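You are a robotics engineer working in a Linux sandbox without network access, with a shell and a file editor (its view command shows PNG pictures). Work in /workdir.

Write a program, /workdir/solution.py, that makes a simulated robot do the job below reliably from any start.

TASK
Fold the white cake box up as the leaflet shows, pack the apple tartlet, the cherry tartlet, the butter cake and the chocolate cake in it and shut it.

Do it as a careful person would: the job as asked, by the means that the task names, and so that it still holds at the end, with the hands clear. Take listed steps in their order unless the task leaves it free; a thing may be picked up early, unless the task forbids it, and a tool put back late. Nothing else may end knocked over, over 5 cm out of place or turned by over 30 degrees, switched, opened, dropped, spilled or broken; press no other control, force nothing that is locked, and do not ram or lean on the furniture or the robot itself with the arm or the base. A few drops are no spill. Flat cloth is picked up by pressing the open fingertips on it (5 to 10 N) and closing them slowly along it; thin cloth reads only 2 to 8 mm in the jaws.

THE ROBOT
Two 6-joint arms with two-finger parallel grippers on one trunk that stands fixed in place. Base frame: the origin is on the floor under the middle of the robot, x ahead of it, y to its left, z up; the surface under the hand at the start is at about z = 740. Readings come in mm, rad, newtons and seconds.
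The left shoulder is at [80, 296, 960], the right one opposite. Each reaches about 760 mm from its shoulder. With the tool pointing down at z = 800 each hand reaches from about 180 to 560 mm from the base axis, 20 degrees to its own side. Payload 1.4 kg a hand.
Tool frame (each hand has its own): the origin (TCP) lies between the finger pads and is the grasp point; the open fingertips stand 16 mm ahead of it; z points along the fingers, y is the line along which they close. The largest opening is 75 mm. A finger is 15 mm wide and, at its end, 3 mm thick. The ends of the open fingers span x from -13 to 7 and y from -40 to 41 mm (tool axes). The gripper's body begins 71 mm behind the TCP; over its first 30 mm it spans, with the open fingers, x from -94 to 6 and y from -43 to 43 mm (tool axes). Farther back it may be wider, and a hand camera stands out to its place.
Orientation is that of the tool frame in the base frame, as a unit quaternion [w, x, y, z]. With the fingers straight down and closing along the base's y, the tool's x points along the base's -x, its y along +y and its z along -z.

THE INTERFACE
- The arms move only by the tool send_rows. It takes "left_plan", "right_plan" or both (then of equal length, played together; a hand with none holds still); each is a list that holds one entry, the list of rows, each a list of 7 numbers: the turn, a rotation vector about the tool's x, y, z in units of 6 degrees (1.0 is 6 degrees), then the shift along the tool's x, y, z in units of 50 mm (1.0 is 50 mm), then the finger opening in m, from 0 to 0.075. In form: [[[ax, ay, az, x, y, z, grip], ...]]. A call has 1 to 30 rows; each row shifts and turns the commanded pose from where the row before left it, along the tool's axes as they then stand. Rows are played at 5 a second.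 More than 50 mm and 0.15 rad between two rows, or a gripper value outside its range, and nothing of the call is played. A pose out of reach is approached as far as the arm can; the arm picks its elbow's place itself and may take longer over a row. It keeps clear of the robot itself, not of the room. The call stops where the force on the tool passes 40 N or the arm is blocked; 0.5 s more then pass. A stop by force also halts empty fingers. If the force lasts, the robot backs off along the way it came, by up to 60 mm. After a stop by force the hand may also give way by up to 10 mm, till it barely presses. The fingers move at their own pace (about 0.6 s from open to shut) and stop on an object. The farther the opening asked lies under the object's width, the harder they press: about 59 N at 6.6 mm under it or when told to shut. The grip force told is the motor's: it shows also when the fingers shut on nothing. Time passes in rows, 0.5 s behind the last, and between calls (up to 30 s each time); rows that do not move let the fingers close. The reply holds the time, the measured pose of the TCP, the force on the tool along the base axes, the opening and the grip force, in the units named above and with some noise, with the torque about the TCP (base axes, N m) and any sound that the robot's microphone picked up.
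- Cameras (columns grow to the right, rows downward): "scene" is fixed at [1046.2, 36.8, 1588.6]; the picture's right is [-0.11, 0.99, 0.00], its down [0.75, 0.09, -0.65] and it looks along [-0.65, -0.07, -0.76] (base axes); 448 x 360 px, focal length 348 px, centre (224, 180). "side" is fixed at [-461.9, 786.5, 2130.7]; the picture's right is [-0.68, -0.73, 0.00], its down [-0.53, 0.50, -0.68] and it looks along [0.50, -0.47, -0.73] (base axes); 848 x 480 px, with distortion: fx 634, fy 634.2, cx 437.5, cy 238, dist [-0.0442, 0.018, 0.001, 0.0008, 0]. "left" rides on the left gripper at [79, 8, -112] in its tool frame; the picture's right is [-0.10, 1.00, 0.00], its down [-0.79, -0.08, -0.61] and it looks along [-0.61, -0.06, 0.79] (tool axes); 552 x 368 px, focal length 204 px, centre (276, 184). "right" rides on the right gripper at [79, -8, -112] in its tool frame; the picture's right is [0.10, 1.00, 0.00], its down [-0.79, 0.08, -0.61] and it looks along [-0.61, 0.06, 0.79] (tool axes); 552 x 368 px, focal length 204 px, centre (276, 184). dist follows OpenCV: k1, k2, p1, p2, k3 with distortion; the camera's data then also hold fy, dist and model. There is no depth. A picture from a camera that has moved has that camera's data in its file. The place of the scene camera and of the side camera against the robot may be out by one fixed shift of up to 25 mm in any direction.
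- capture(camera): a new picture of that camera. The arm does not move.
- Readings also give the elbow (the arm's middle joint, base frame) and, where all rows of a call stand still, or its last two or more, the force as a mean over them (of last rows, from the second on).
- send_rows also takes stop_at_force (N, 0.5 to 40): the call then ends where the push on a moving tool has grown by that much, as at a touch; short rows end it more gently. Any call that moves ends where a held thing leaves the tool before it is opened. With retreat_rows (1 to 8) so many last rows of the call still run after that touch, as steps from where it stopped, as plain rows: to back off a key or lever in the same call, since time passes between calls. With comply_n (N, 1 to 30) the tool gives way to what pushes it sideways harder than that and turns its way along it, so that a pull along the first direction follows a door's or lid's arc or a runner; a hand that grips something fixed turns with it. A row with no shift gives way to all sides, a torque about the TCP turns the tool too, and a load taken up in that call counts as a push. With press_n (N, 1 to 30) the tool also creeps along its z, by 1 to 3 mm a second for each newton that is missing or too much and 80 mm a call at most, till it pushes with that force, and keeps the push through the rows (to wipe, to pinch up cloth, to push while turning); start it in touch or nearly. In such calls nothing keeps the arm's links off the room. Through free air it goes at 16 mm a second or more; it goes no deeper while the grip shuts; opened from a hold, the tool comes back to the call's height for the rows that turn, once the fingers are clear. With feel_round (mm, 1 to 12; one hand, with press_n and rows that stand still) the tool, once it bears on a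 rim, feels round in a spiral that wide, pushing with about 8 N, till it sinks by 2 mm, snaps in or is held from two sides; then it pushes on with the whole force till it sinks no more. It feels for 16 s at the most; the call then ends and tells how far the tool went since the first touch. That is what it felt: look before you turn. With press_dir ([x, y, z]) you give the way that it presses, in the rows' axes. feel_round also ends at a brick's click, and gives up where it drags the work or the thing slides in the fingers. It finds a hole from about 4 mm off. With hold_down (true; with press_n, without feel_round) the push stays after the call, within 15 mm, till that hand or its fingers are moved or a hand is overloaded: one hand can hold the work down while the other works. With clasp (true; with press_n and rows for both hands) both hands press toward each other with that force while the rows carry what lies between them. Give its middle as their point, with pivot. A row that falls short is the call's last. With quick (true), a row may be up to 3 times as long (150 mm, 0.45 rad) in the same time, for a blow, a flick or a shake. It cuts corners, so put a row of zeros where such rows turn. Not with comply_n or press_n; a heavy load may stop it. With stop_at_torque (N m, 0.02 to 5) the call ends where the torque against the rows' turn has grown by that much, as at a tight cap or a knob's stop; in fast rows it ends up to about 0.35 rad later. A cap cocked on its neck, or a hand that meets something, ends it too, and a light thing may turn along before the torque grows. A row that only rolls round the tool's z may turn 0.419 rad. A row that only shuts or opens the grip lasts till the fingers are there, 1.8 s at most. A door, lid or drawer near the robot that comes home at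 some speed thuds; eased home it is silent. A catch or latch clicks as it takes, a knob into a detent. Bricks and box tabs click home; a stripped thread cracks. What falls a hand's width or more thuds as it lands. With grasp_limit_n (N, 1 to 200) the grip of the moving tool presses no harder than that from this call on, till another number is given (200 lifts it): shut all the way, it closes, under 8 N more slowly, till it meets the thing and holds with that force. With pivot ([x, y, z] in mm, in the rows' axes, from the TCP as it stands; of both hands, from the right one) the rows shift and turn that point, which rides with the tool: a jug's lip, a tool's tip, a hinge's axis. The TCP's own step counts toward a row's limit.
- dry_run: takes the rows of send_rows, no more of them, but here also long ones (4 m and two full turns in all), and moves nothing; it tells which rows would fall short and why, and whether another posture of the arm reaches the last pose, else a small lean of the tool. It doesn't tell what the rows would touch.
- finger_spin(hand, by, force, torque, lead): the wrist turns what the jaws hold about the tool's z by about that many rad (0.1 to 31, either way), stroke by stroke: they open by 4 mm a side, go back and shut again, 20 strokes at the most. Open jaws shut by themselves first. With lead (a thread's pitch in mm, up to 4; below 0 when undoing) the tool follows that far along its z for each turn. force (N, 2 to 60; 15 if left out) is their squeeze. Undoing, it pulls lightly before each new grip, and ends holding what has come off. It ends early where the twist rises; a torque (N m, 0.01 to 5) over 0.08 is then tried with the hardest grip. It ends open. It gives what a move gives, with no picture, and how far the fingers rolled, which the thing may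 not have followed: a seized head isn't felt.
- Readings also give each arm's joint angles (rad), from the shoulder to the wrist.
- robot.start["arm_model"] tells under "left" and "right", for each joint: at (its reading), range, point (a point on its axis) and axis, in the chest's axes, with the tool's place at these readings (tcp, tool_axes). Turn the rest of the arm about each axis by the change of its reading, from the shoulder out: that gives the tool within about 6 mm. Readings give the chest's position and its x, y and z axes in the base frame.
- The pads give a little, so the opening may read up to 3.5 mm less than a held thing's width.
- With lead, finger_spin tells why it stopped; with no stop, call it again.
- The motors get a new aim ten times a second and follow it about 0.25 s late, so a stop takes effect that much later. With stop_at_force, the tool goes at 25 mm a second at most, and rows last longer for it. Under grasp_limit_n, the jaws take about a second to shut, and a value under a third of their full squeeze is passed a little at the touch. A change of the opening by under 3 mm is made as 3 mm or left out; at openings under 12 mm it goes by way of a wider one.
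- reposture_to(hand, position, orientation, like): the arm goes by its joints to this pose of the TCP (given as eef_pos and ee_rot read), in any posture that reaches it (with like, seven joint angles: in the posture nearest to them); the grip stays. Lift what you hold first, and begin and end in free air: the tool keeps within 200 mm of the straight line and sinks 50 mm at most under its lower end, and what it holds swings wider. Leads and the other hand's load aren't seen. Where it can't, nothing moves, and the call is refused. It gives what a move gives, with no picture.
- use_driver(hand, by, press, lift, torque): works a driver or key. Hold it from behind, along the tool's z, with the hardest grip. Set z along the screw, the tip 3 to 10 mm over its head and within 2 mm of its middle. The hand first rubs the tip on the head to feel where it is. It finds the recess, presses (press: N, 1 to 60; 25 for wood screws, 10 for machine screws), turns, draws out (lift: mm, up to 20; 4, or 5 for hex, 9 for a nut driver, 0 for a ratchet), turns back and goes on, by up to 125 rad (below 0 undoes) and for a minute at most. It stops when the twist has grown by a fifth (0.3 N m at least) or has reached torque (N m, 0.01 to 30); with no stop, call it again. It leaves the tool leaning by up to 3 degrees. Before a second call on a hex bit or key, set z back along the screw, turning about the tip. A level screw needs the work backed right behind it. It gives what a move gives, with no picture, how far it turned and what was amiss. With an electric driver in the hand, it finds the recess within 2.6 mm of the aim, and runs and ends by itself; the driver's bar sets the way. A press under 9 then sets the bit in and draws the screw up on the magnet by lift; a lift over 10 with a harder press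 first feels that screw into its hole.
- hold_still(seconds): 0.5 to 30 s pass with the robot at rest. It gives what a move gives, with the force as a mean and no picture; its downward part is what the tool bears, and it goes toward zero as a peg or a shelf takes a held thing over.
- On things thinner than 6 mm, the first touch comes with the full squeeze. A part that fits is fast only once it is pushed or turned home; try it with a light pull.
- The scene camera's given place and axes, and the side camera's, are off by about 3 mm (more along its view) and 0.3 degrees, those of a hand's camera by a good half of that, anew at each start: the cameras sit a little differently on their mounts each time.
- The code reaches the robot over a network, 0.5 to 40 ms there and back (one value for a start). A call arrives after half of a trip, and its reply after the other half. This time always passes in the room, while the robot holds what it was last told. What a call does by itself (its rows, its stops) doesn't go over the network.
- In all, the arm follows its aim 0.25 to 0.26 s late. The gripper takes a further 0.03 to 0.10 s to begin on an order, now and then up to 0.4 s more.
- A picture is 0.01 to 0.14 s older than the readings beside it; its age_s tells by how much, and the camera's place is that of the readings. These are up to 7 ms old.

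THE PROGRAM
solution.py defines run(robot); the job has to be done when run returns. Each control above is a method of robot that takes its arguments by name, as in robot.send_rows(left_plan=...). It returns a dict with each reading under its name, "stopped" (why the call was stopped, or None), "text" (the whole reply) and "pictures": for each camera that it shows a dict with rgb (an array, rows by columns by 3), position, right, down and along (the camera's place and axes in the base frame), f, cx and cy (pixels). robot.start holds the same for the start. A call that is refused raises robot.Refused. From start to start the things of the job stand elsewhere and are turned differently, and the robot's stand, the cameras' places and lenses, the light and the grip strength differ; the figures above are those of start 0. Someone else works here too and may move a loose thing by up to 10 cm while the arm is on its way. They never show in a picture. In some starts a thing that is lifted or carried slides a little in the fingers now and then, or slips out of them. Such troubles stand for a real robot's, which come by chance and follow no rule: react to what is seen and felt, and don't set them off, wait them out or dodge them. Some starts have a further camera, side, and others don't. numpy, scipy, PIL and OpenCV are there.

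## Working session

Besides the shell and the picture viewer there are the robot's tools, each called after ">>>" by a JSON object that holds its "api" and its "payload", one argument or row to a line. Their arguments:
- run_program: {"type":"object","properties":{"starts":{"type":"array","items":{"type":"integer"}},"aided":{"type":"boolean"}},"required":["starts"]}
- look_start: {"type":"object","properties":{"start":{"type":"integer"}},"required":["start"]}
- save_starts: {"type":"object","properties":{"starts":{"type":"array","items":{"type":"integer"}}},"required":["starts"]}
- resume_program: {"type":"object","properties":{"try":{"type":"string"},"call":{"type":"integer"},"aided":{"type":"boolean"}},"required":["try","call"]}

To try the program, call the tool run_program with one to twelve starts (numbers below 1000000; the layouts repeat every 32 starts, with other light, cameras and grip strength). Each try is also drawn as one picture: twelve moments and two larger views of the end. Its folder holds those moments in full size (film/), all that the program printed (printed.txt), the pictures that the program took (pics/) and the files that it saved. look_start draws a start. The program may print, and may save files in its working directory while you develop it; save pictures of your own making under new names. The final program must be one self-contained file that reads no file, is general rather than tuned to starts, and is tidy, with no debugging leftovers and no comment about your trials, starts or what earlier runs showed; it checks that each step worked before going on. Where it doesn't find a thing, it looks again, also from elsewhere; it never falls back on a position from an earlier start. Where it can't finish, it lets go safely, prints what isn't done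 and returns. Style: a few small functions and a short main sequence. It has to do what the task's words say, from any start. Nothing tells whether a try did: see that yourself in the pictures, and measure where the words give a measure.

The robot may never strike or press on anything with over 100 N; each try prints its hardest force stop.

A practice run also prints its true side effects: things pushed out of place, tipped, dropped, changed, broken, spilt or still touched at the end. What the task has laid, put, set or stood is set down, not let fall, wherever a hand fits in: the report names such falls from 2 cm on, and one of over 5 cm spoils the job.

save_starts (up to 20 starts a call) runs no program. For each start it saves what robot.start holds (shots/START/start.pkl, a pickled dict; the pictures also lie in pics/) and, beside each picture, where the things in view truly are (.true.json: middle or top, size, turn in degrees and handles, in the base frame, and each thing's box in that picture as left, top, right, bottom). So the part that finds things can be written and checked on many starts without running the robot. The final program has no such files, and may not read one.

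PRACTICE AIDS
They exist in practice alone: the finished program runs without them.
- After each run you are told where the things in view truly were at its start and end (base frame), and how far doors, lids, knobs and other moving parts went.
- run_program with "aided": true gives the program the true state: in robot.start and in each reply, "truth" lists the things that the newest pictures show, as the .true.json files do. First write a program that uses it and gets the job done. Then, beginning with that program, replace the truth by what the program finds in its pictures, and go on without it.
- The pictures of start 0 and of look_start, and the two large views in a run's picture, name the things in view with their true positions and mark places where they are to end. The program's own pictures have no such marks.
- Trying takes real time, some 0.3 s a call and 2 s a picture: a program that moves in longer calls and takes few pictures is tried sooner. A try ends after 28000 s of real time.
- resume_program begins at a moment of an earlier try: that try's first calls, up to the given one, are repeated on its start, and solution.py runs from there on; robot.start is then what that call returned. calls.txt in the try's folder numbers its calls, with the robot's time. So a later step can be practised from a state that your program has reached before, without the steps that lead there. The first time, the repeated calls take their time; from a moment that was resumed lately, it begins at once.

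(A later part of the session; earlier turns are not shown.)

>>> {"api": "run_program", "payload": {
  "starts": [4183,3853,3424,4084,4215,4247,3457,3490],
  "aided": true
}}

```text
start 4183: the program ran to its end; ended at 848 s after 384 calls; force stops 0; side effects: none; picture: runs/107_start4183/film.png
truly, at the start (base frame, mm): white cake box middle [490.0, 160.0, 741.0], turned -43.0 degrees; apple tartlet middle [432.0, 404.0, 757.0], turned -39.0 degrees; white cake box inside top [491.0, 162.0, 743.0], turned -43.0 degrees; cherry tartlet middle [486.0, 471.0, 757.0], turned 1.0 degrees; butter cake middle [512.0, -252.0, 757.0], turned -158.0 degrees; chocolate cake middle [439.0, -298.0, 757.0], turned -118.0 degrees; white cake box left front ear middle [341.0, 163.0, 741.0], turned to -0.0 degrees (shut 90.0, open 0.0); white cake box left side middle [409.0, 236.0, 741.0], turned to 0.0 degrees (shut 90.0, open 0.0); white cake box front wall middle [423.0, 89.0, 741.0], turned to -0.0 degrees (shut 90.0, open 0.0); white cake box wall top middle [404.0, 70.0, 741.0], turned to -0.0 degrees (shut 90.0, open 0.0); white cake box left back ear middle [476.0, 307.0, 741.0], turned to 0.0 degrees (shut 90.0, open 0.0); white cake box inner wall middle [386.0, 50.0, 741.0], turned to 0.0 degrees (shut 90.0, open 0.0); cake board middle [476.0, -275.0, 744.0], turned 122.0 degrees; white cake box back wall middle [556.0, 232.0, 741.0], turned to -0.0 degrees (shut 90.0, open 0.0); tartlet board middle [459.0, 438.0, 744.0], turned -39.0 degrees; white cake box left lid wing middle [549.0, 370.0, 741.0], turned to 0.0 degrees (shut 90.0, open 0.0)
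truly, at the end (base frame, mm): white cake box middle [339.0, -9.0, 742.0], turned -13.0 degrees; apple tartlet middle [432.0, 404.0, 757.0], turned -39.0 degrees; white cake box inside top [339.0, -7.0, 743.0], turned -13.0 degrees; cherry tartlet middle [486.0, 471.0, 757.0], turned 1.0 degrees; butter cake middle [512.0, -252.0, 757.0], turned -158.0 degrees; chocolate cake middle [439.0, -298.0, 757.0], turned -118.0 degrees; white cake box lid flap middle [400.0, 263.0, 742.0], turned to 0.3 degrees (shut 90.0, open 0.0); tartlet board middle [459.0, 438.0, 744.0], turned -39.0 degrees; white cake box left lid wing middle [284.0, 202.0, 742.0], turned to 1.2 degrees (shut 90.0, open 0.0); white cake box lid middle [380.0, 177.0, 742.0], turned to -0.0 degrees (shut 90.0, open 0.0); cake board middle [476.0, -275.0, 744.0], turned 122.0 degrees; white cake box wall top middle [323.0, -78.0, 789.0], turned to 90.1 degrees (shut 90.0, open 0.0); white cake box right lid wing middle [478.0, 158.0, 742.0], turned to 1.3 degrees (shut 90.0, open 0.0); white cake box left back ear middle [295.0, 73.0, 765.0], turned to 91.0 degrees (shut 90.0, open 0.0); white cake box front wall middle [323.0, -81.0, 765.0], turned to 89.4 degrees (shut 90.0, open 0.0); white cake box back wall middle [360.0, 87.0, 742.0], turned to 0.0 degrees (shut 90.0, open 0.0)
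truly, parts that move: white cake box left front ear turns from 90 (shut) to 0 (open) degrees: -0 at the start, -18.5 to 156.5 on the way, 89.6 at the end; white cake box left side turns from 90 (shut) to 0 (open) degrees: 0 at the start, 0 to 142.8 on the way, 89.2 at the end; white cake box front wall turns from 90 (shut) to 0 (open) degrees: -0 at the start, -2.1 to 90.9 on the way, 89.4 at the end; white cake box wall top turns from 90 (shut) to 0 (open) degrees: -0 at the start, -0.1 to 98.2 on the way, 90.1 at the end; white cake box left back ear turns from 90 (shut) to 0 (open) degrees: 0 at the start, -18.5 to 154.8 on the way, 91 at the end; white cake box inner wall turns from 90 (shut) to 0 (open) degrees: 0 at the start, 0 to 110.8 on the way, 89 at the end; white cake box back wall turns from 90 (shut) to 0 (open) degrees: -0 at the start, -1.2 to 11.7 on the way, 0 at the end; white cake box left lid wing turns from 90 (shut) to 0 (open) degrees: 0 at the start, 0 to 1.4 on the way, 1.2 at the end

start 3853: the program ran to its end; ended at 2314 s after 958 calls; force stops 0; side effects: none; picture: runs/107_start3853/film.png
truly, at the start (base frame, mm): white cake box middle [464.0, 5.0, 741.0], turned -60.0 degrees; apple tartlet middle [501.0, 350.0, 757.0], turned 68.0 degrees; white cake box inside top [465.0, 6.0, 743.0], turned -60.0 degrees; cherry tartlet middle [421.0, 383.0, 757.0], turned 108.0 degrees; butter cake middle [532.0, -303.0, 757.0], turned 75.0 degrees; chocolate cake middle [540.0, -217.0, 757.0], turned 115.0 degrees; white cake box left side middle [409.0, 101.0, 741.0], turned to 0.0 degrees (shut 90.0, open 0.0); white cake box left back ear middle [493.0, 149.0, 741.0], turned to 0.0 degrees (shut 90.0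, open 0.0); white cake box left front ear middle [322.0, 51.0, 741.0], turned to -0.0 degrees (shut 90.0, open 0.0); tartlet board middle [461.0, 367.0, 744.0], turned 68.0 degrees; white cake box left lid wing middle [581.0, 188.0, 741.0], turned to 0.0 degrees (shut 90.0, open 0.0); white cake box back wall middle [548.0, 54.0, 741.0], turned to -0.0 degrees (shut 90.0, open 0.0); white cake box front wall middle [379.0, -44.0, 741.0], turned to -0.0 degrees (shut 90.0, open 0.0); white cake box wall top middle [356.0, -57.0, 741.0], turned to -0.0 degrees (shut 90.0, open 0.0); white cake box inner wall middle [333.0, -70.0, 741.0], turned to 0.0 degrees (shut 90.0, open 0.0); white cake box lid middle [629.0, 100.0, 741.0], turned to 0.0 degrees (shut 90.0, open 0.0)
truly, at the end (base frame, mm): white cake box middle [476.0, -7.0, 742.0], turned -53.0 degrees; apple tartlet middle [501.0, 350.0, 757.0], turned 68.0 degrees; white cake box inside top [477.0, -6.0, 743.0], turned -53.0 degrees; cherry tartlet middle [421.0, 383.0, 757.0], turned 108.0 degrees; butter cake middle [532.0, -303.0, 757.0], turned 75.0 degrees; chocolate cake middle [540.0, -217.0, 757.0], turned 115.0 degrees; tartlet board middle [461.0, 367.0, 744.0], turned 68.0 degrees; cake board middle [536.0, -260.0, 744.0], turned -5.0 degrees; white cake box right front ear middle [483.0, -135.0, 773.0], turned to 88.0 degrees (shut 90.0, open 0.0); white cake box left back ear middle [466.0, 120.0, 771.0], turned to 92.2 degrees (shut 90.0, open 0.0); white cake box wall top middle [417.0, -52.0, 791.0], turned to 41.1 degrees (shut 90.0, open 0.0); white cake box left side middle [409.0, 80.0, 744.0], turned to 6.8 degrees (shut 90.0, open 0.0); white cake box inner wall middle [430.0, -42.0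, 811.0], turned to 1.7 degrees (shut 90.0, open 0.0); white cake box front wall middle [416.0, -53.0, 765.0], turned to 87.4 degrees (shut 90.0, open 0.0); white cake box left lid wing middle [568.0, 189.0, 749.0], turned to 1.2 degrees (shut 90.0, open 0.0); white cake box left front ear middle [354.0, 33.0, 773.0], turned to 87.7 degrees (shut 90.0, open 0.0)
truly, parts that move: white cake box left side turns from 90 (shut) to 0 (open) degrees: 0 at the start, 0 to 141 on the way, 6.8 at the end; white cake box left back ear turns from 90 (shut) to 0 (open) degrees: 0 at the start, -13.6 to 156.7 on the way, 92.2 at the end; white cake box left front ear turns from 90 (shut) to 0 (open) degrees: -0 at the start, -13.6 to 152.2 on the way, 87.7 at the end; white cake box left lid wing turns from 90 (shut) to 0 (open) degrees: 0 at the start, 0 to 1.4 on the way, 1.2 at the end; white cake box back wall turns from 90 (shut) to 0 (open) degrees: -0 at the start, -9.8 to 11.6 on the way, -0 at the end; white cake box front wall turns from 90 (shut) to 0 (open) degrees: -0 at the start, -3.4 to 139.8 on the way, 87.4 at the end; white cake box wall top turns from 90 (shut) to 0 (open) degrees: -0 at the start, -2.9 to 68.9 on the way, 41.1 at the end; white cake box inner wall turns from 90 (shut) to 0 (open) degrees: 0 at the start, -2.9 to 11.6 on the way, 1.7 at the end
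Letting go and looking again: missed the right front ear
Letting go and looking again: missed the right front ear
Letting go and looking again: missed the right front ear
Letting go and looking again: missed the right front ear
Letting go and looking again: missed the right front ear
Letting go and looking again: missed the right side
Letting go and looking again: missed the right back ear
Letting go and looking again: missed the right back ear
Letting go and looking again: missed the right back ear
Letting go and looking again: the box is not as expected
Letting go and looking again: the box is not as expected
Letting go and looking again: the inner wall does not go down
Letting go and looking again: the inner wall does not go down
Letting go and looking again: the box is not to be seen
Letting go and looking again: missed the left side
Letting go and looking again: the inner wall does not go down
Letting go and looking again: no way to move the box
Letting go and looking again: the inner wall does not go down
Letting go and looking again: the box is not to be seen
Letting go and looking again: the box is not to be seen
Not done: close front tabs

start 3424: the program ran to its end; ended at 925 s after 398 calls; force stops 0; side effects: none; picture: runs/107_start3424/film.png
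truly, at the start (base frame, mm): white cake box middle [377.0, 157.0, 741.0], turned -110.0 degrees; apple tartlet middle [441.0, 354.0, 757.0], turned 62.0 degrees; white cake box inside top [379.0, 157.0, 743.0], turned -110.0 degrees; cherry tartlet middle [365.0, 395.0, 757.0], turned 102.0 degrees; butter cake middle [371.0, -107.0, 757.0], turned -88.0 degrees; chocolate cake middle [389.0, -191.0, 757.0], turned -48.0 degrees; white cake box right side middle [339.0, 54.0, 741.0], turned to 0.0 degrees (shut 90.0, open 0.0); white cake box right front ear middle [245.0, 89.0, 741.0], turned to -0.0 degrees (shut 90.0, open 0.0); white cake box right back ear middle [430.0, 20.0, 741.0], turned to 0.0 degrees (shut 90.0, open 0.0); cake board middle [380.0, -149.0, 744.0], turned -168.0 degrees; white cake box left front ear middle [322.0, 295.0, 741.0], turned to -0.0 degrees (shut 90.0, open 0.0); white cake box front wall middle [286.0, 191.0, 741.0], turned to -0.0 degrees (shut 90.0, open 0.0); white cake box wall top middle [260.0, 201.0, 741.0], turned to -0.0 degrees (shut 90.0, open 0.0); white cake box inner wall middle [236.0, 210.0, 741.0], turned to 0.0 degrees (shut 90.0, open 0.0); white cake box left side middle [416.0, 261.0, 741.0], turned to 0.0 degrees (shut 90.0, open 0.0); tartlet board middle [403.0, 375.0, 744.0], turned 62.0 degrees
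truly, at the end (base frame, mm): white cake box middle [438.0, 116.0, 742.0], turned -82.0 degrees; apple tartlet middle [441.0, 354.0, 757.0], turned 62.0 degrees; white cake box inside top [440.0, 117.0, 743.0], turned -82.0 degrees; cherry tartlet middle [365.0, 395.0, 757.0], turned 102.0 degrees; butter cake middle [371.0, -107.0, 757.0], turned -88.0 degrees; chocolate cake middle [389.0, -191.0, 757.0], turned -48.0 degrees; tartlet board middle [403.0, 375.0, 744.0], turned 62.0 degrees; white cake box left front ear middle [360.0, 163.0, 765.0], turned to 89.6 degrees (shut 90.0, open 0.0); white cake box left side middle [426.0, 202.0, 765.0], turned to 89.2 degrees (shut 90.0, open 0.0); white cake box wall top middle [368.0, 106.0, 789.0], turned to 89.5 degrees (shut 90.0, open 0.0); cake board middle [380.0, -149.0, 744.0], turned -168.0 degrees; white cake box front wall middle [365.0, 106.0, 765.0], turned to 89.4 degrees (shut 90.0, open 0.0); white cake box inner wall middle [372.0, 107.0, 765.0], turned to 89.7 degrees (shut 90.0, open 0.0); white cake box left back ear middle [499.0, 186.0, 765.0], turned to 91.9 degrees (shut 90.0, open 0.0); white cake box right front ear middle [376.0, 49.0, 765.0], turned to 89.6 degrees (shut 90.0, open 0.0); white cake box back wall middle [535.0, 130.0, 742.0], turned to -0.0 degrees (shut 90.0, open 0.0)
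truly, parts that move: white cake box right side turns from 90 (shut) to 0 (open) degrees: 0 at the start, 0 to 144.6 on the way, 89.2 at the end; white cake box right front ear turns from 90 (shut) to 0 (open) degrees: -0 at the start, -23.6 to 155 on the way, 89.6 at the end; white cake box right back ear turns from 90 (shut) to 0 (open) degrees: 0 at the start, -23.6 to 150.9 on the way, 88.3 at the end; white cake box left front ear turns from 90 (shut) to 0 (open) degrees: -0 at the start, -13.1 to 148 on the way, 89.6 at the end; white cake box front wall turns from 90 (shut) to 0 (open) degrees: -0 at the start, -1.7 to 91.7 on the way, 89.4 at the end; white cake box wall top turns from 90 (shut) to 0 (open) degrees: -0 at the start, -0.2 to 97.9 on the way, 89.5 at the end; white cake box inner wall turns from 90 (shut) to 0 (open) degrees: 0 at the start, 0 to 106.3 on the way, 89.7 at the end; white cake box left side turns from 90 (shut) to 0 (open) degrees: 0 at the start, 0 to 140.8 on the way, 89.2 at the end
Letting go and looking again: the hold gave way
Letting go and looking again: the hold gave way

start 4084: the program ran to its end; ended at 641 s after 298 calls; force stops 0; side effects: none; picture: runs/107_start4084/film.png
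truly, at the start (base frame, mm): white cake box middle [403.0, 38.0, 741.0], turned -104.0 degrees; apple tartlet middle [360.0, 291.0, 757.0], turned 1.0 degrees; white cake box inside top [405.0, 38.0, 743.0], turned -104.0 degrees; cherry tartlet middle [359.0, 377.0, 757.0], turned 41.0 degrees; butter cake middle [294.0, -331.0, 757.0], turned -6.0 degrees; chocolate cake middle [380.0, -324.0, 757.0], turned 34.0 degrees; white cake box right front ear middle [280.0, -44.0, 741.0], turned to -0.0 degrees (shut 90.0, open 0.0); white cake box right side middle [377.0, -69.0, 741.0], turned to 0.0 degrees (shut 90.0, open 0.0); white cake box right back ear middle [471.0, -92.0, 741.0], turned to 0.0 degrees (shut 90.0, open 0.0); white cake box front wall middle [308.0, 62.0, 741.0], turned to -0.0 degrees (shut 90.0, open 0.0); white cake box left front ear middle [333.0, 169.0, 741.0], turned to -0.0 degrees (shut 90.0, open 0.0); white cake box wall top middle [282.0, 68.0, 741.0], turned to -0.0 degrees (shut 90.0, open 0.0); white cake box inner wall middle [257.0, 75.0, 741.0], turned to 0.0 degrees (shut 90.0, open 0.0); cake board middle [337.0, -328.0, 744.0], turned -86.0 degrees; white cake box left side middle [430.0, 145.0, 741.0], turned to 0.0 degrees (shut 90.0, open 0.0); white cake box back wall middle [498.0, 15.0, 741.0], turned to -0.0 degrees (shut 90.0, open 0.0)
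truly, at the end (base frame, mm): white cake box middle [416.0, 0.0, 742.0], turned -52.0 degrees; apple tartlet middle [360.0, 291.0, 757.0], turned 1.0 degrees; white cake box inside top [417.0, 1.0, 743.0], turned -52.0 degrees; cherry tartlet middle [359.0, 377.0, 757.0], turned 41.0 degrees; butter cake middle [294.0, -331.0, 757.0], turned -6.0 degrees; chocolate cake middle [380.0, -324.0, 757.0], turned 34.0 degrees; tartlet board middle [359.0, 334.0, 744.0], turned 1.0 degrees; cake board middle [337.0, -328.0, 744.0], turned -86.0 degrees; white cake box left lid wing middle [505.0, 198.0, 742.0], turned to 1.3 degrees (shut 90.0, open 0.0); white cake box left side middle [362.0, 68.0, 765.0], turned to 89.2 degrees (shut 90.0, open 0.0); white cake box left back ear middle [434.0, 92.0, 765.0], turned to 88.8 degrees (shut 90.0, open 0.0); white cake box right front ear middle [396.0, -89.0, 765.0], turned to 89.6 degrees (shut 90.0, open 0.0); white cake box wall top middle [360.0, -44.0, 789.0], turned to 89.2 degrees (shut 90.0, open 0.0); white cake box front wall middle [357.0, -46.0, 765.0], turned to 89.4 degrees (shut 90.0, open 0.0); white cake box inner wall middle [363.0, -41.0, 765.0], turned to 90.0 degrees (shut 90.0, open 0.0); white cake box left front ear middle [324.0, 2.0, 765.0], turned to 89.6 degrees (shut 90.0, open 0.0)
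truly, parts that move: white cake box right front ear turns from 90 (shut) to 0 (open) degrees: -0 at the start, -59 to 150.6 on the way, 89.6 at the end; white cake box right side turns from 90 (shut) to 0 (open) degrees: 0 at the start, 0 to 154.9 on the way, 90 at the end; white cake box right back ear turns from 90 (shut) to 0 (open) degrees: 0 at the start, -59 to 156 on the way, 91.5 at the end; white cake box front wall turns from 90 (shut) to 0 (open) degrees: -0 at the start, -1 to 91 on the way, 89.4 at the end; white cake box left front ear turns from 90 (shut) to 0 (open) degrees: -0 at the start, -9.1 to 154.7 on the way, 89.6 at the end; white cake box wall top turns from 90 (shut) to 0 (open) degrees: -0 at the start, -0.2 to 98.3 on the way, 89.2 at the end; white cake box inner wall turns from 90 (shut) to 0 (open) degrees: 0 at the start, 0 to 108.6 on the way, 90 at the end; white cake box left side turns from 90 (shut) to 0 (open) degrees: 0 at the start, 0 to 138.9 on the way, 89.2 at the end

start 4215: the program ran to its end; ended at 723 s after 329 calls; force stops 0; side effects: none; picture: runs/107_start4215/film.png
truly, at the start (base frame, mm): white cake box middle [490.0, 160.0, 741.0], turned -43.0 degrees; apple tartlet middle [432.0, 404.0, 757.0], turned -39.0 degrees; white cake box inside top [491.0, 162.0, 743.0], turned -43.0 degrees; cherry tartlet middle [486.0, 471.0, 757.0], turned 1.0 degrees; butter cake middle [512.0, -252.0, 757.0], turned -158.0 degrees; chocolate cake middle [439.0, -298.0, 757.0], turned -118.0 degrees; white cake box left front ear middle [341.0, 163.0, 741.0], turned to -0.0 degrees (shut 90.0, open 0.0); white cake box inner wall middle [386.0, 50.0, 741.0], turned to 0.0 degrees (shut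 90.0, open 0.0); white cake box left side middle [409.0, 236.0, 741.0], turned to 0.0 degrees (shut 90.0, open 0.0); white cake box wall top middle [404.0, 70.0, 741.0], turned to -0.0 degrees (shut 90.0, open 0.0); white cake box front wall middle [423.0, 89.0, 741.0], turned to -0.0 degrees (shut 90.0, open 0.0); white cake box right front ear middle [501.0, 12.0, 741.0], turned to -0.0 degrees (shut 90.0, open 0.0); white cake box left back ear middle [476.0, 307.0, 741.0], turned to 0.0 degrees (shut 90.0, open 0.0); cake board middle [476.0, -275.0, 744.0], turned 122.0 degrees; white cake box back wall middle [556.0, 232.0, 741.0], turned to -0.0 degrees (shut 90.0, open 0.0); tartlet board middle [459.0, 438.0, 744.0], turned -39.0 degrees
truly, at the end (base frame, mm): white cake box middle [334.0, -9.0, 742.0], turned -12.0 degrees; apple tartlet middle [432.0, 404.0, 757.0], turned -39.0 degrees; white cake box inside top [334.0, -7.0, 743.0], turned -12.0 degrees; cherry tartlet middle [486.0, 471.0, 757.0], turned 1.0 degrees; butter cake middle [512.0, -252.0, 757.0], turned -158.0 degrees; chocolate cake middle [439.0, -298.0, 757.0], turned -118.0 degrees; white cake box lid flap middle [392.0, 263.0, 742.0], turned to 0.1 degrees (shut 90.0, open 0.0); tartlet board middle [459.0, 438.0, 744.0], turned -39.0 degrees; white cake box left lid wing middle [277.0, 201.0, 742.0], turned to 1.3 degrees (shut 90.0, open 0.0); white cake box lid middle [374.0, 177.0, 742.0], turned to -0.2 degrees (shut 90.0, open 0.0); cake board middle [476.0, -275.0, 744.0], turned 122.0 degrees; white cake box wall top middle [319.0, -78.0, 789.0], turned to 90.1 degrees (shut 90.0, open 0.0); white cake box right lid wing middle [472.0, 159.0, 742.0], turned to 1.3 degrees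 (shut 90.0, open 0.0); white cake box left back ear middle [289.0, 72.0, 765.0], turned to 91.3 degrees (shut 90.0, open 0.0); white cake box front wall middle [318.0, -82.0, 765.0], turned to 89.4 degrees (shut 90.0, open 0.0); white cake box back wall middle [354.0, 87.0, 742.0], turned to 0.1 degrees (shut 90.0, open 0.0)
truly, parts that move: white cake box left front ear turns from 90 (shut) to 0 (open) degrees: -0 at the start, -19.9 to 156.2 on the way, 89.6 at the end; white cake box inner wall turns from 90 (shut) to 0 (open) degrees: 0 at the start, 0 to 108.6 on the way, 89.1 at the end; white cake box left side turns from 90 (shut) to 0 (open) degrees: 0 at the start, 0 to 143.3 on the way, 89.2 at the end; white cake box wall top turns from 90 (shut) to 0 (open) degrees: -0 at the start, -0.1 to 98.4 on the way, 90.1 at the end; white cake box front wall turns from 90 (shut) to 0 (open) degrees: -0 at the start, -1.3 to 90.9 on the way, 89.4 at the end; white cake box right front ear turns from 90 (shut) to 0 (open) degrees: -0 at the start, -27.9 to 150.1 on the way, 89.6 at the end; white cake box left back ear turns from 90 (shut) to 0 (open) degrees: 0 at the start, -19.9 to 155.4 on the way, 91.3 at the end; white cake box back wall turns from 90 (shut) to 0 (open) degrees: -0 at the start, -1.4 to 11.4 on the way, 0.1 at the end

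start 4247: the program ran to its end; ended at 724 s after 330 calls; force stops 0; side effects: none; picture: runs/107_start4247/film.png
truly, at the start (base frame, mm): white cake box middle [490.0, 160.0, 741.0], turned -43.0 degrees; apple tartlet middle [432.0, 404.0, 757.0], turned -39.0 degrees; white cake box inside top [491.0, 162.0, 743.0], turned -43.0 degrees; cherry tartlet middle [486.0, 471.0, 757.0], turned 1.0 degrees; butter cake middle [512.0, -252.0, 757.0], turned -158.0 degrees; chocolate cake middle [439.0, -298.0, 757.0], turned -118.0 degrees; white cake box left front ear middle [341.0, 163.0, 741.0], turned to -0.0 degrees (shut 90.0, open 0.0); white cake box left side middle [409.0, 236.0, 741.0], turned to 0.0 degrees (shut 90.0, open 0.0); white cake box left back ear middle [476.0, 307.0, 741.0], turned to 0.0 degrees (shut 90.0, open 0.0); white cake box front wall middle [423.0, 89.0, 741.0], turned to -0.0 degrees (shut 90.0, open 0.0); cake board middle [476.0, -275.0, 744.0], turned 122.0 degrees; white cake box wall top middle [404.0, 70.0, 741.0], turned to -0.0 degrees (shut 90.0, open 0.0); white cake box inner wall middle [386.0, 50.0, 741.0], turned to 0.0 degrees (shut 90.0, open 0.0); tartlet board middle [459.0, 438.0, 744.0], turned -39.0 degrees; white cake box back wall middle [556.0, 232.0, 741.0], turned to -0.0 degrees (shut 90.0, open 0.0); white cake box left lid wing middle [549.0, 370.0, 741.0], turned to 0.0 degrees (shut 90.0, open 0.0)
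truly, at the end (base frame, mm): white cake box middle [333.0, -4.0, 742.0], turned -12.0 degrees; apple tartlet middle [432.0, 404.0, 757.0], turned -39.0 degrees; white cake box inside top [333.0, -3.0, 743.0], turned -12.0 degrees; cherry tartlet middle [486.0, 471.0, 757.0], turned 1.0 degrees; butter cake middle [512.0, -252.0, 757.0], turned -158.0 degrees; chocolate cake middle [439.0, -298.0, 757.0], turned -118.0 degrees; white cake box lid flap middle [389.0, 268.0, 742.0], turned to 0.1 degrees (shut 90.0, open 0.0); tartlet board middle [459.0, 438.0, 744.0], turned -39.0 degrees; white cake box left lid wing middle [274.0, 205.0, 742.0], turned to 1.2 degrees (shut 90.0, open 0.0); white cake box lid middle [371.0, 182.0, 742.0], turned to -0.0 degrees (shut 90.0, open 0.0); cake board middle [476.0, -275.0, 744.0], turned 122.0 degrees; white cake box right lid wing middle [470.0, 165.0, 742.0], turned to 1.3 degrees (shut 90.0, open 0.0); white cake box left back ear middle [288.0, 76.0, 765.0], turned to 91.7 degrees (shut 90.0, open 0.0); white cake box wall top middle [318.0, -74.0, 788.0], turned to 93.4 degrees (shut 90.0, open 0.0); white cake box back wall middle [353.0, 91.0, 742.0], turned to 0.0 degrees (shut 90.0, open 0.0); white cake box front wall middle [318.0, -77.0, 765.0], turned to 89.4 degrees (shut 90.0, open 0.0)
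truly, parts that move: white cake box left front ear turns from 90 (shut) to 0 (open) degrees: -0 at the start, -21.6 to 156.6 on the way, 89.6 at the end; white cake box left side turns from 90 (shut) to 0 (open) degrees: 0 at the start, 0 to 143.9 on the way, 89.6 at the end; white cake box left back ear turns from 90 (shut) to 0 (open) degrees: 0 at the start, -21.6 to 156 on the way, 91.7 at the end; white cake box front wall turns from 90 (shut) to 0 (open) degrees: -0 at the start, -1.5 to 90.9 on the way, 89.4 at the end; white cake box wall top turns from 90 (shut) to 0 (open) degrees: -0 at the start, -0.1 to 98.3 on the way, 93.4 at the end; white cake box inner wall turns from 90 (shut) to 0 (open) degrees: 0 at the start, 0 to 108.5 on the way, 85.7 at the end; white cake box back wall turns from 90 (shut) to 0 (open) degrees: -0 at the start, -2.4 to 11.5 on the way, 0 at the end; white cake box left lid wing turns from 90 (shut) to 0 (open) degrees: 0 at the start, 0 to 1.4 on the way, 1.2 at the end

start 3457: the program ran to its end; ended at 732 s after 332 calls; force stops 0; side effects: none; picture: runs/107_start3457/film.png
truly, at the start (base frame, mm): white cake box middle [429.0, -17.0, 741.0], turned -68.0 degrees; apple tartlet middle [360.0, 259.0, 757.0], turned 4.0 degrees; white cake box inside top [431.0, -17.0, 743.0], turned -68.0 degrees; cherry tartlet middle [354.0, 345.0, 757.0], turned 44.0 degrees; butter cake middle [531.0, -291.0, 757.0], turned -100.0 degrees; chocolate cake middle [531.0, -377.0, 757.0], turned -60.0 degrees; white cake box left front ear middle [295.0, 48.0, 741.0], turned to -0.0 degrees (shut 90.0, open 0.0); white cake box left side middle [388.0, 85.0, 741.0], turned to 0.0 degrees (shut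 90.0, open 0.0); tartlet board middle [357.0, 302.0, 744.0], turned 4.0 degrees; white cake box left back ear middle [478.0, 121.0, 741.0], turned to 0.0 degrees (shut 90.0, open 0.0); white cake box front wall middle [338.0, -54.0, 741.0], turned to -0.0 degrees (shut 90.0, open 0.0); white cake box wall top middle [313.0, -64.0, 741.0], turned to -0.0 degrees (shut 90.0, open 0.0); white cake box inner wall middle [289.0, -73.0, 741.0], turned to 0.0 degrees (shut 90.0, open 0.0); white cake box back wall middle [520.0, 19.0, 741.0], turned to -0.0 degrees (shut 90.0, open 0.0); white cake box left lid wing middle [571.0, 147.0, 741.0], turned to 0.0 degrees (shut 90.0, open 0.0); white cake box right front ear middle [377.0, -157.0, 741.0], turned to -0.0 degrees (shut 90.0, open 0.0)
truly, at the end (base frame, mm): white cake box middle [391.0, -24.0, 742.0], turned -40.0 degrees; apple tartlet middle [360.0, 259.0, 757.0], turned 4.0 degrees; white cake box inside top [392.0, -23.0, 743.0], turned -40.0 degrees; cherry tartlet middle [354.0, 345.0, 757.0], turned 44.0 degrees; butter cake middle [531.0, -291.0, 757.0], turned -100.0 degrees; chocolate cake middle [531.0, -377.0, 757.0], turned -60.0 degrees; tartlet board middle [357.0, 302.0, 744.0], turned 4.0 degrees; cake board middle [531.0, -334.0, 744.0], turned -180.0 degrees; white cake box left lid wing middle [438.0, 188.0, 742.0], turned to 1.3 degrees (shut 90.0, open 0.0); white cake box right front ear middle [389.0, -115.0, 765.0], turned to 89.6 degrees (shut 90.0, open 0.0); white cake box wall top middle [345.0, -79.0, 789.0], turned to 88.5 degrees (shut 90.0, open 0.0); white cake box front wall middle [343.0, -81.0, 765.0], turned to 89.4 degrees (shut 90.0, open 0.0); white cake box inner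 wall middle [348.0, -76.0, 766.0], turned to 90.6 degrees (shut 90.0, open 0.0); white cake box left back ear middle [389.0, 68.0, 765.0], turned to 91.8 degrees (shut 90.0, open 0.0); white cake box left front ear middle [301.0, -42.0, 765.0], turned to 89.6 degrees (shut 90.0, open 0.0); white cake box right side middle [457.0, -80.0, 765.0], turned to 90.1 degrees (shut 90.0, open 0.0)
truly, parts that move: white cake box left front ear turns from 90 (shut) to 0 (open) degrees: -0 at the start, -19.1 to 156 on the way, 89.6 at the end; white cake box left side turns from 90 (shut) to 0 (open) degrees: 0 at the start, 0 to 143 on the way, 89.2 at the end; white cake box left back ear turns from 90 (shut) to 0 (open) degrees: 0 at the start, -19 to 156.5 on the way, 91.8 at the end; white cake box front wall turns from 90 (shut) to 0 (open) degrees: -0 at the start, -0.2 to 91.1 on the way, 89.4 at the end; white cake box wall top turns from 90 (shut) to 0 (open) degrees: -0 at the start, -0.1 to 98.4 on the way, 88.5 at the end; white cake box inner wall turns from 90 (shut) to 0 (open) degrees: 0 at the start, 0 to 108.5 on the way, 90.6 at the end; white cake box back wall turns from 90 (shut) to 0 (open) degrees: -0 at the start, -5.2 to 11.3 on the way, -0 at the end; white cake box left lid wing turns from 90 (shut) to 0 (open) degrees: 0 at the start, 0 to 1.4 on the way, 1.3 at the end

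start 3490: the program ran to its end; ended at 712 s after 333 calls; force stops 0; side effects: none; picture: runs/107_start3490/film.png
truly, at the start (base frame, mm): white cake box middle [473.0, 197.0, 741.0], turned -70.0 degrees; apple tartlet middle [453.0, 519.0, 757.0], turned -161.0 degrees; white cake box inside top [474.0, 198.0, 743.0], turned -70.0 degrees; cherry tartlet middle [481.0, 438.0, 757.0], turned -121.0 degrees; butter cake middle [591.0, -238.0, 757.0], turned 120.0 degrees; chocolate cake middle [536.0, -172.0, 757.0], turned 160.0 degrees; white cake box left front ear middle [341.0, 266.0, 741.0], turned to -0.0 degrees (shut 90.0, open 0.0); white cake box inner wall middle [331.0, 145.0, 741.0], turned to 0.0 degrees (shut 90.0, open 0.0); white cake box wall top middle [356.0, 154.0, 741.0], turned to -0.0 degrees (shut 90.0, open 0.0); white cake box front wall middle [381.0, 163.0, 741.0], turned to -0.0 degrees (shut 90.0, open 0.0); white cake box left side middle [434.0, 301.0, 741.0], turned to 0.0 degrees (shut 90.0, open 0.0); white cake box left back ear middle [526.0, 334.0, 741.0], turned to 0.0 degrees (shut 90.0, open 0.0); white cake box right front ear middle [417.0, 60.0, 741.0], turned to -0.0 degrees (shut 90.0, open 0.0); tartlet board middle [467.0, 478.0, 744.0], turned -161.0 degrees; white cake box back wall middle [564.0, 231.0, 741.0], turned to -0.0 degrees (shut 90.0, open 0.0); white cake box right side middle [511.0, 94.0, 741.0], turned to 0.0 degrees (shut 90.0, open 0.0)
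truly, at the end (base frame, mm): white cake box middle [412.0, 3.0, 742.0], turned -50.0 degrees; apple tartlet middle [453.0, 519.0, 757.0], turned -161.0 degrees; white cake box inside top [413.0, 4.0, 743.0], turned -50.0 degrees; cherry tartlet middle [481.0, 438.0, 757.0], turned -121.0 degrees; butter cake middle [591.0, -238.0, 757.0], turned 120.0 degrees; chocolate cake middle [536.0, -172.0, 757.0], turned 160.0 degrees; tartlet board middle [467.0, 478.0, 744.0], turned -161.0 degrees; white cake box left lid wing middle [496.0, 203.0, 742.0], turned to 1.3 degrees (shut 90.0, open 0.0); white cake box right front ear middle [394.0, -87.0, 765.0], turned to 89.6 degrees (shut 90.0, open 0.0); white cake box left side middle [356.0, 70.0, 765.0], turned to 89.2 degrees (shut 90.0, open 0.0); white cake box left back ear middle [428.0, 95.0, 765.0], turned to 88.3 degrees (shut 90.0, open 0.0); white cake box wall top middle [357.0, -43.0, 789.0], turned to 88.4 degrees (shut 90.0, open 0.0); white cake box front wall middle [354.0, -45.0, 765.0], turned to 89.4 degrees (shut 90.0, open 0.0); cake board middle [563.0, -205.0, 744.0], turned 40.0 degrees; white cake box inner wall middle [360.0, -40.0, 766.0], turned to 90.8 degrees (shut 90.0, open 0.0); white cake box right side middle [467.0, -64.0, 765.0], turned to 89.2 degrees (shut 90.0, open 0.0)
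truly, parts that move: white cake box left front ear turns from 90 (shut) to 0 (open) degrees: -0 at the start, -21.6 to 153.4 on the way, 89.6 at the end; white cake box inner wall turns from 90 (shut) to 0 (open) degrees: 0 at the start, 0 to 108.3 on the way, 90.8 at the end; white cake box wall top turns from 90 (shut) to 0 (open) degrees: -0 at the start, -0 to 97.8 on the way, 88.4 at the end; white cake box front wall turns from 90 (shut) to 0 (open) degrees: -0 at the start, -0.1 to 91.9 on the way, 89.4 at the end; white cake box left side turns from 90 (shut) to 0 (open) degrees: 0 at the start, 0 to 143.9 on the way, 89.2 at the end; white cake box left back ear turns from 90 (shut) to 0 (open) degrees: 0 at the start, -21.5 to 150.8 on the way, 88.3 at the end; white cake box right front ear turns from 90 (shut) to 0 (open) degrees: -0 at the start, -8.1 to 149.5 on the way, 89.6 at the end; white cake box back wall turns from 90 (shut) to 0 (open) degrees: -0 at the start, -7.1 to 12.1 on the way, -0 at the end
```

```bash
cd /workdir; sed -n 1,75p runs/107_start3853/log.txt | grep -v -E "^  look[0-9]+ .*\] *$" | cut -c1-210 | sed -n 18,60p
```

```text
  inspect right 36.9
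  look63 189 190 193 [ 2.  -0.8  1.1 -0.2  0.1 -0.2] rs:23~1/26 ls:9~1/9 
STEP bend right side 143.4
SAVED 063 at call 63
plan bend the right side ('right', 14.5) ('left', np.float64(6.0))
   felt -1.5
 75 edge off [-6.2 -4.6 -0.5] [-0.4  1.   0.4] F [2.4 0.7 0. ] w 45.2 0.6 oF [ 1.   0.1 22.1] | [462.   4. 741. -60.   0.] ls=9.1 rs=29.5
   at 56.0 force 4.3 deep 1.6 lag -1.2
   at 88.0 force 4.3 deep 2.5 lag -0.1
   at 112.0 force 4.3 deep 3.0 lag 1.1
   at 132.0 force 5.0 deep 4.7 lag 0.8
   at 156.0 force 6.4 deep 4.7 lag -1.3
 81 bent 5.6 off [ 22.4 -20.2 -16. ] [-4.6 -3.5 -2.8] F [ 8.6 -6.  15.5] w 45.2 1.9 oF [-0.8  1.5 22.4] | [454.   8. 741. -65.   0.] ls=9.2 rs=68.9
 86 set off [ 1.7 -1.4 -1.1] [ 0.1 -0.5 -0. ] F [ 0.2 -0.3 -0.8] w 44.9 0.1 oF [-0.1 -0.2 -0.7] | [452.   9. 742. -66.   0.] ls=9.2 rs=38.6
  inspect left 32.1
  look89 95 104 110 [-0.4  0.8  2.2  0.2  3.8 -0.9] rs:92~2/39 rfe:5~3/1 rbe:14~5/0 
STEP bend left side 204.3
SAVED 089 at call 89
plan bend the left side ('left', 3.0) ('right', np.float64(1.4))
  look93 142 149 283 [-5.1 -6.6 -5.9 -0.   1.3 -0.7] rs:91~2/39 rfe:5~3/1 rbe:14~5/0 
  look97 98 105 209 [-2.1  0.4 -0.5 -0.   0.4 -0.7] rs:96~1/39 rfe:5~3/1 rbe:15~4/0 
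   felt 0.1
 100 edge off [ 0.9 -0.3  2. ] [-0.  -0.1  0.3] F [-5.3 -0.7  1.4] w 45.2 1.7 oF [ 0.2 -0.3 25.6] | [452.   9. 741. -66.   0.] ls=9.2 rs=38.6
   at 56.0 force 4.3 deep 2.4 lag -0.7
   at 88.0 force 4.3 deep -1.6 lag -1.6
   at 112.0 force 4.3 deep -1.3 lag -2.0
   at 132.0 force 3.8 deep -1.1 lag -0.5
   at 156.0 force 6.4 deep -1.0 lag 3.0
 106 bent 8.2 off [4.3 5.1 9.4] [ 0.9 -1.2  0.6] F [-2.9 -0.5 10.1] w 44.9 0.1 oF [ 0.1 -1.  25.9] | [457.   6. 741. -70.   0.] lbe=-10.6 lfe=-10.6 ls=139.8 rs=38.6
 111 set off [ 0.  -1.2 -2.9] [-0.3  0.4  0.4] F [ 0.1  0.2 -0.8] w 44.9 0.1 oF [ 0.5  0.2 -1.2] | [457.   6. 742. -70.   0.] lbe=-2.6 lfe=-2.6 ls=83.1 rs=38.6
  inspect left 32.6
  look114 104 148 313 [ -2.9 -11.6  -7.4   0.    0.9  -0.8] rs:92~1/39 ls:71~1/83 rfe:4~2/1 rbe:15~4/0 lfe:-21~2/-3 lbe:-3~3/-3 
  inspect right 18.3
  look119 140 147 161 [-2.4  1.4  0.3 -0.1  0.9 -0.6] rs:96~1/39 ls:77~3/83 rbe:15~4/0 lfe:0~6/-3 lbe:4~4/-3 
STEP tuck right front ear 284.1
SAVED 119 at call 119
plan fold the right front ear ('right', np.float64(6.2)) ('left', np.float64(1.0))
RESYNC left [-0.2  0.5 -1.7  0.7  0.1  0. ]
  look125 106 118 164 [-1.9 -1.2  0.2 -0.2  0.5 -0.4] rs:96~1/39 ls:76~1/83 rbe:13~2/0 lfe:0~6/-3 lbe:4~3/-3 
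  look129 89 96 204 [ 1.1 -0.4  1.2  0.1  0.1 -0.3] rs:96~1/39 ls:76~1/83 rbe:13~2/0 lfe:-1~6/0 lbe:4~3/-3 
 132 pinched off [ 1.1  0.  -0.3] [ 0.2 -0.  -0. ] F [ 1.5 -0.9 -0.2] w 0.0 40.3 oF [-1.9 -0.1 16.6] | [457.   6. 742. -70.   0.] lbe=-2.6 lfe=-2.6 rs=38.6
TROUBLE missed the right front ear
  look142 159 174 299 [ 3.8  1.   0.6 -0.  -0.9  0.7] rs:96~1/39 ls:77~1/83 rfe:-35~8/1 rbe:13~2/0 lfe:-10~2/-3 lbe:4~2/-3 
```

```bash
cd /workdir && awk '/plan roll the front/{f=1} f' runs/107_start4183/log.txt | cut -c1-200 | sed -E 's/ (lbe|lfe|rbe|rfe|bac|lw|rw|ls|rs)=[-0-9.]+//g' | head -32; echo; grep -n -B3 -A3 "gave way" runs/107_start3424/log.txt | cut -c1-200 | head -20
```

```text
plan roll the front wall over ('right', 0.0) ('left', np.float64(1.0))
  look331 97 103 256 [-0.8  0.5  1.5 -0.  -0.   0.5]  
  look335 78 83 182 [-0.2  1.   0.7 -0.   0.1 -0.2]  
 336 behind off [-0.5 -4.4 -0.3] [-0.6  0.2  0.3] F [ 0.5 -0.6  0.4] w 11.9 0.2 oF [ 1.4 -1.7 16.9] | [343.  -4. 741. -13.   0.] fro=20.4
   roll [0. 0. 0.] [75, 8, 7] on wall [18.1 -5.1] off [3.9 2.3] F [-2.4  1.5]
   roll [ 0.  -0.3 -0.6] [90, 7, 6] on wall [19.5 -1.8] off [-0.8  0.8] F [-2.3  1.2]
   roll [ 0.  -0.2 -0.8] [91, 16, 12] on wall [19.9 -0.6] off [-1.4  1.1] F [-2.8  3.2]
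   roll [ 0.  -0.1 -1.1] [91, 42, 13] on wall [20.1  0.4] off [ 2.6 -2.8] F [-0.3  4.3]
   roll [ 0.  -0.3 -0.3] [91, 56, 13] on wall [18.8  1.3] off [ 3.  -2.2] F [-1.5  3.9]
   roll [ 0.  -0.6  0.2] [91, 74, 13] on wall [20.3  2. ] off [ 0.8 -2.8] F [1.5 3.8]
   roll [ 0.  -0.6  0.9] [86, 94, 12] on wall [20.7  3.3] off [-4.8 -2.5] F [3.5 4.9]
   roll [ 0.  -0.2  1.5] [86, 94, 16] on wall [21.3  4.2] off [-4.7  0.2] F [3.3 6.5]
 354 rolled off [ 2.1 -4.7  0.2] [-0.4 -0.7  0. ] F [0.5 3.3 6.5] w 55.6 2.3 oF [ 0.9 -0.8 16.5] | [343.  -4. 741. -13.   0.] fro=85.7 inn=16.1 top=
 356 upright 35.8 off [ 0.7 -1.6 -0.3] [ 0.3 -0.1  0.1] F [-0.5 -5.8  6. ] w 37.0 2.9 oF [ 1.1 -0.1 16.9] | [343.  -3. 741. -13.   0.] fro=90.6 inn=12.5 rs=
 358 down 23.5 off [ 1.5 -2.1 -0.2] [-0.2 -0.2 -0.1] F [-0.1 -3.8  7.7] w 35.9 1.9 oF [ 1.7 -0.5 16.9] | [343.  -3. 741. -13.   0.] fro=90.5 inn=28.9
 360 down 5.9 off [ 1.1 -2.  -5.6] [ 0.  -0.3  0. ] F [-1.2 -3.5  6.1] w 35.9 2.1 oF [ 1.4 -1.9 17.4] | [343.  -3. 741. -13.   0.] fro=90.5 inn=45.7
 362 squeezed off [ 1.7 -1.2  2.7] [ 0.1 -0.   0.1] F [0.5 0.5 0.4] w 8.4 40.0 oF [ 1.4 -1.7 17.5] | [343.  -3. 741. -13.   0.] fro=90.0 inn=110.6 t
 368 seated off [ 0.4 -7.2 -3.5] [-1.  -0.   0.4] F [-0.1  0.7 -0.2] w 8.9 20.7 oF [-0.2 -0.4 -1.2] | [340.  -7. 743. -13.   1.] fro=90.0 inn=107.4 
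 371 seated off [-0.4 -8.9 -4.9] [-1.4 -0.2  0.5] F [-1.  -0.5 -1.3] w 9.2 8.7 oF [ 0.   0.3 -0.5] | [339.  -9. 744. -13.   1.] fro=89.6 inn=100.1 t
 373 standing 2 off [ 2.5 -4.3 -0.7] [-1.  -0.3  0.5] F [-0.8  0.7 -1.7] w 24.3 0.0 oF [ 0.4 -0.4 -0.2] | [339.  -9. 742. -13.   0.] fro=89.5 inn=99.0
  look374 101 110 154 [ 7.1  1.6  1.2  0.  -0.4  0.3] ls:85~1/89 top:90~1/80 inn:90~1/99 
plan press the tabs home ('right', 0.0)
  look376 150 159 327 [ 0.7  1.5  0.8  0.1 -0.2  0.3] top:90~1/80 inn:90~1/99 
 378 pressed off [-1.  -5.3 -5.9] [-0.7  0.2  0.5] F [-0.8 -1.8 30.1] w 0.0 42.3 oF [ 0.8 -1.1 -0.5] | [339.  -9. 742. -13.   0.] fro=89.8 inn=89.0 
 381 locked 2 off [ 1.1 -2.2 -0.7] [-0.9 -0.2  0.8] F [-0.8 -0.8 -1.1] w 0.0 43.1 oF [ 0.5 -0.7 -0.6] | [339.  -9. 742. -13.   0.] fro=89.4 inn=89.0
  look382 134 141 306 [ 0.5  1.   0.4  0.  -0.1  0.1]  
RESYNC right [ 0.7 -0.  -0.5  0.3  0.8  0.3]

76-plan fold the right front ear ('left', np.float64(3.7)) ('right', np.float64(8.3))
77-  look141 136 144 147 [ 0.3  0.8 -2.7  0.2 -0.  -0. ] ls:87~1/83 
78-STOP stopped in row 2 (right hand): the arm was blocked (hand on something outside); the commanded pose is now the measured one
79:TROUBLE the hold gave way
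80-RESYNC right [ 0.9 -0.7 -2.3  2.9  1.6  1.3]
81-RESYNC right [-0.2  0.  -0.   0.1 -1.2  0.1]
82-  look152 254 257 269 [-2.5 -1.  -0.3  0.1 -0.1  0.2] ls:87~1/83 rfe:62~8/60 
--
89-plan fold the right front ear ('left', np.float64(3.8)) ('right', np.float64(8.3))
90-  look165 125 132 141 [1.3 1.4 1.7 0.1 0.4 0.1] rfe:60~3/0 
91-STOP stopped in row 2 (right hand): the arm was blocked (hand on something outside); the commanded pose is now the measured one
92:TROUBLE the hold gave way
93-RESYNC right [ 0.8 -0.6 -1.5  2.9  1.4  1.1]
94-  look175 307 318 342 [ 1.1 -0.   0.9 -0.  -0.6  0.2] ls:88~1/83 rfe:60~8/60 lfe:-0~2/-1 lbe:-2~3/0 
95-  look177 84 84 84 [-1.  -1.5 -1.1  0.  -0.  -0. ] ls:88~1/83 rfe:60~8/60 lbe:-2~3/-1 
```

```bash
cd /workdir && ls runs/107_start3853/pics | grep png | sed -n 20,34p | tr '\n' ' '; grep -E "^(7[0-9]|8[0-9]) " runs/107_start3853/calls.txt | tr '\n' ';'; echo; sed -n 150,262p src/g_plan.py | cut -c1-220
```

```text
058_left.png 060_left.png 067_right.png 070_right.png 073_right.png 077_right.png 081_right.png 088_left.png 093_right.png 096_right.png 1000_right.png 1002_left.png 1004_left.png 1006_left.png 1009_left.png 70 164.6 s send_rows;71 170.9 s send_rows;72 170.9 s capture;73 172.9 s send_rows;74 175.0 s send_rows;75 175.0 s capture;76 177.8 s send_rows;77 179.9 s send_rows;78 181.6 s send_rows;79 183.1 s send_rows;80 184.8 s send_rows;81 184.9 s capture;82 191.4 s hold_still;83 194.5 s send_rows;84 195.3 s send_rows;85 196.6 s send_rows;86 196.6 s capture;87 201.4 s send_rows;88 204.3 s send_rows;89 204.4 s capture;


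PLACES = np.array(list(itertools.product(range(280, 561, 20), range(-200, 201, 25), range(-180, 180, 10))), float)


def stretched(places):
    """Places (x, y, yaw) as points that lie as far apart as the box has to move between them."""
    x, y, yaw = np.transpose(places)
    return np.c_[x, y, 130 * np.cos(np.radians(yaw)), 130 * np.sin(np.radians(yaw))]


def contour(state):
    """Points along the rims of all panels, as balls in the box's frame."""
    return dots(np.vstack([apply(T, RIMS[name][0][::3]) for name, T in panel_poses(np.eye(4), state).items()]))


def free(rig, places, least):
    """At which places the blank lies well on the table and clear of the things round it.
    Near its own place it may be as close to them as now."""
    balls, things, places = contour(rig.angles), [*STAND, *rig.tall, *rig.low], np.r_[[rig.place], places]
    gaps = np.array([min(room(moved(on_table(*place), balls), things), rig.inland(place) - 45) for place in places])
    return (gaps > np.minimum(least, gaps[0] - 2 + 0.1 * cdist(stretched(places), stretched(places[:1]))[:, 0]))[1:]


def handles(rig):
    return [side for side in SIDES if rig.angles.get(side, 0) > 60]


def way_to(rig, wishes, good):
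    """A chain of free places back to the box's own from one that is good, if there is one near those wished for or their mirror images."""
    places = PLACES if handles(rig) else np.unique(PLACES * (1, 1, 0), axis=0) + (0, 0, rig.place[2])
    places = np.r_[[rig.place], places[free(rig, places, 12)]]
    points, wishes = stretched(places), stretched(wishes + [(x, -y, -180 - yaw) for x, y, yaw in wishes])
    far, before = dijkstra(KDTree(points).sparse_distance_matrix(KDTree(points), 42), indices=0, return_predecessors=True)
    order = np.argsort(0.15 * far + cdist(points, wishes, 'seuclidean', V=(1, 3, 1, 1)).min(1))
    try:
        for k in [k for k in order if 0 < far[k] < np.inf][:400]:
            rig.place = places[k]
            if good():
                return places[list(itertools.takewhile(bool, itertools.accumulate(before, lambda k, _: before[k], initial=k)))]
    finally:
        rig.place = places[0]
    return []


def shifted(rig, place):
    dx, dy = (inv(rig.box) @ on_table(*place))[:2, 3]
    return {'dx': dx, 'dy': dy, 'spin': wrap(place[2] - rig.place[2])}


def dragging(rig, states):
    """Ways to take a side along through the states and to let it go."""
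    for side in handles(rig):
        for arm, cost, stations, *rest in pinching(rig, side, [(116, y) for y in (-35, 0, 35)], range(-40, 41, 10), states):
            yield arm, cost, stations + [(backed(stations[-1][0], 35), *stations[-1][1:])], *rest


def drag(rig, grasp, goal):
    pinch(rig, grasp)
    follow(rig, grasp, shifted(rig, goal))
    carried(rig, grasp)
    release(rig, grasp[0])
    rig.look(grasp[0], (4, 2)); peek(rig, 'moved', grasp[0])


def sliding(rig, states):
    """Ways for the open fingertips to lie on the middle of the flat blank while it goes through the states."""
    ends, scene = [apply(panel_poses(rig.box, state)['floor'], [0, 40, SKIN]) for state in (states[0], states[-1])], rig.scene(PANELS)
    for arm, lean, yaw in itertools.product(rig.arms, (0, 10, 20, 30, 40), (0, -30, 30)):
        R = arm.leaning(ends[0], lean, yaw, yaw)
        yield arm, lean / 10, [(tool_at(end + (up + 5 * abs(R[2, 0])) * Z, R), 70, scene) for end in ends for up in (45, 0)]


def slide(rig, option, goal):
    arm, _, ((above, *_), (start, *_), (away, *_), (end, *_)) = option
    rig.travel(arm, above, 70)
    rig.look(arm)
    rig.go(arm, start, step=7)
    rig.move(arm, [start] * 4, push=np.outer((3, 6, 10, 14), -Z))
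    rig.go(arm, end, push=5 * unit((end - start)[:3, 3]) - 14 * Z, step=5); peek(rig, 'slid', arm)
    rig.go(arm, end)
    rig.go(arm, away)
    rig.place = goal
    sight(rig, arm, (), [])


def shift(rig, chain):
    """Move the box straight to the first place of the chain that it can be brought to. Returns the places before that."""
    ways, move = (dragging, drag) if handles(rig) else (sliding, slide)
    for n, goal in enumerate(chain):
        states = sweep(rig.angles, shifted(rig, goal))
        between = np.linspace(rig.place, np.r_[goal[:2], rig.place[2] + states[-1]['spin']], len(states))
        if (n + 1 == len(chain) or free(rig, between, 6).all()) and (way := first(rig.ranked(ways(rig, states)))):
            log('plan move', rig.place.round(), goal)
            rig.make_room(rig.other(way[0]))
            move(rig, way, goal)
            return chain[:n]
    raise Trouble('no way to move the box')


def arrange(rig, what, plan, wishes, states=()):
    """The plan for a step, after moving the box if there is none where it is now, or no room for the states that it goes through.
    A plan is asked for with the least margin that it must have."""
    swept = np.vstack([NO_LOAD] + [contour({**rig.angles, **state}) for state in states[::3]])
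    roomy = lambda least: room(moved(rig.box, swept[swept[:, 2] > 20]), [*STAND, *rig.tall]) > 10 + 2 * least
    for now, there in ((0, 2), (-2, 4), (-3, 0), (-4, -2), (-6, -2)):
        if found := roomy(now) and plan(now):
            log('plan', what, *[(o[0].name, round(o[1], 1)) for o in ([found] if isinstance(found[0], Arm) else found) if len(o) > 3])
            return found
        chain = way_to(rig, wishes, lambda: roomy(there) and plan(there))
        while len(chain):
            chain = shift(rig, chain)
    raise Trouble(f'no way to {what}')
```

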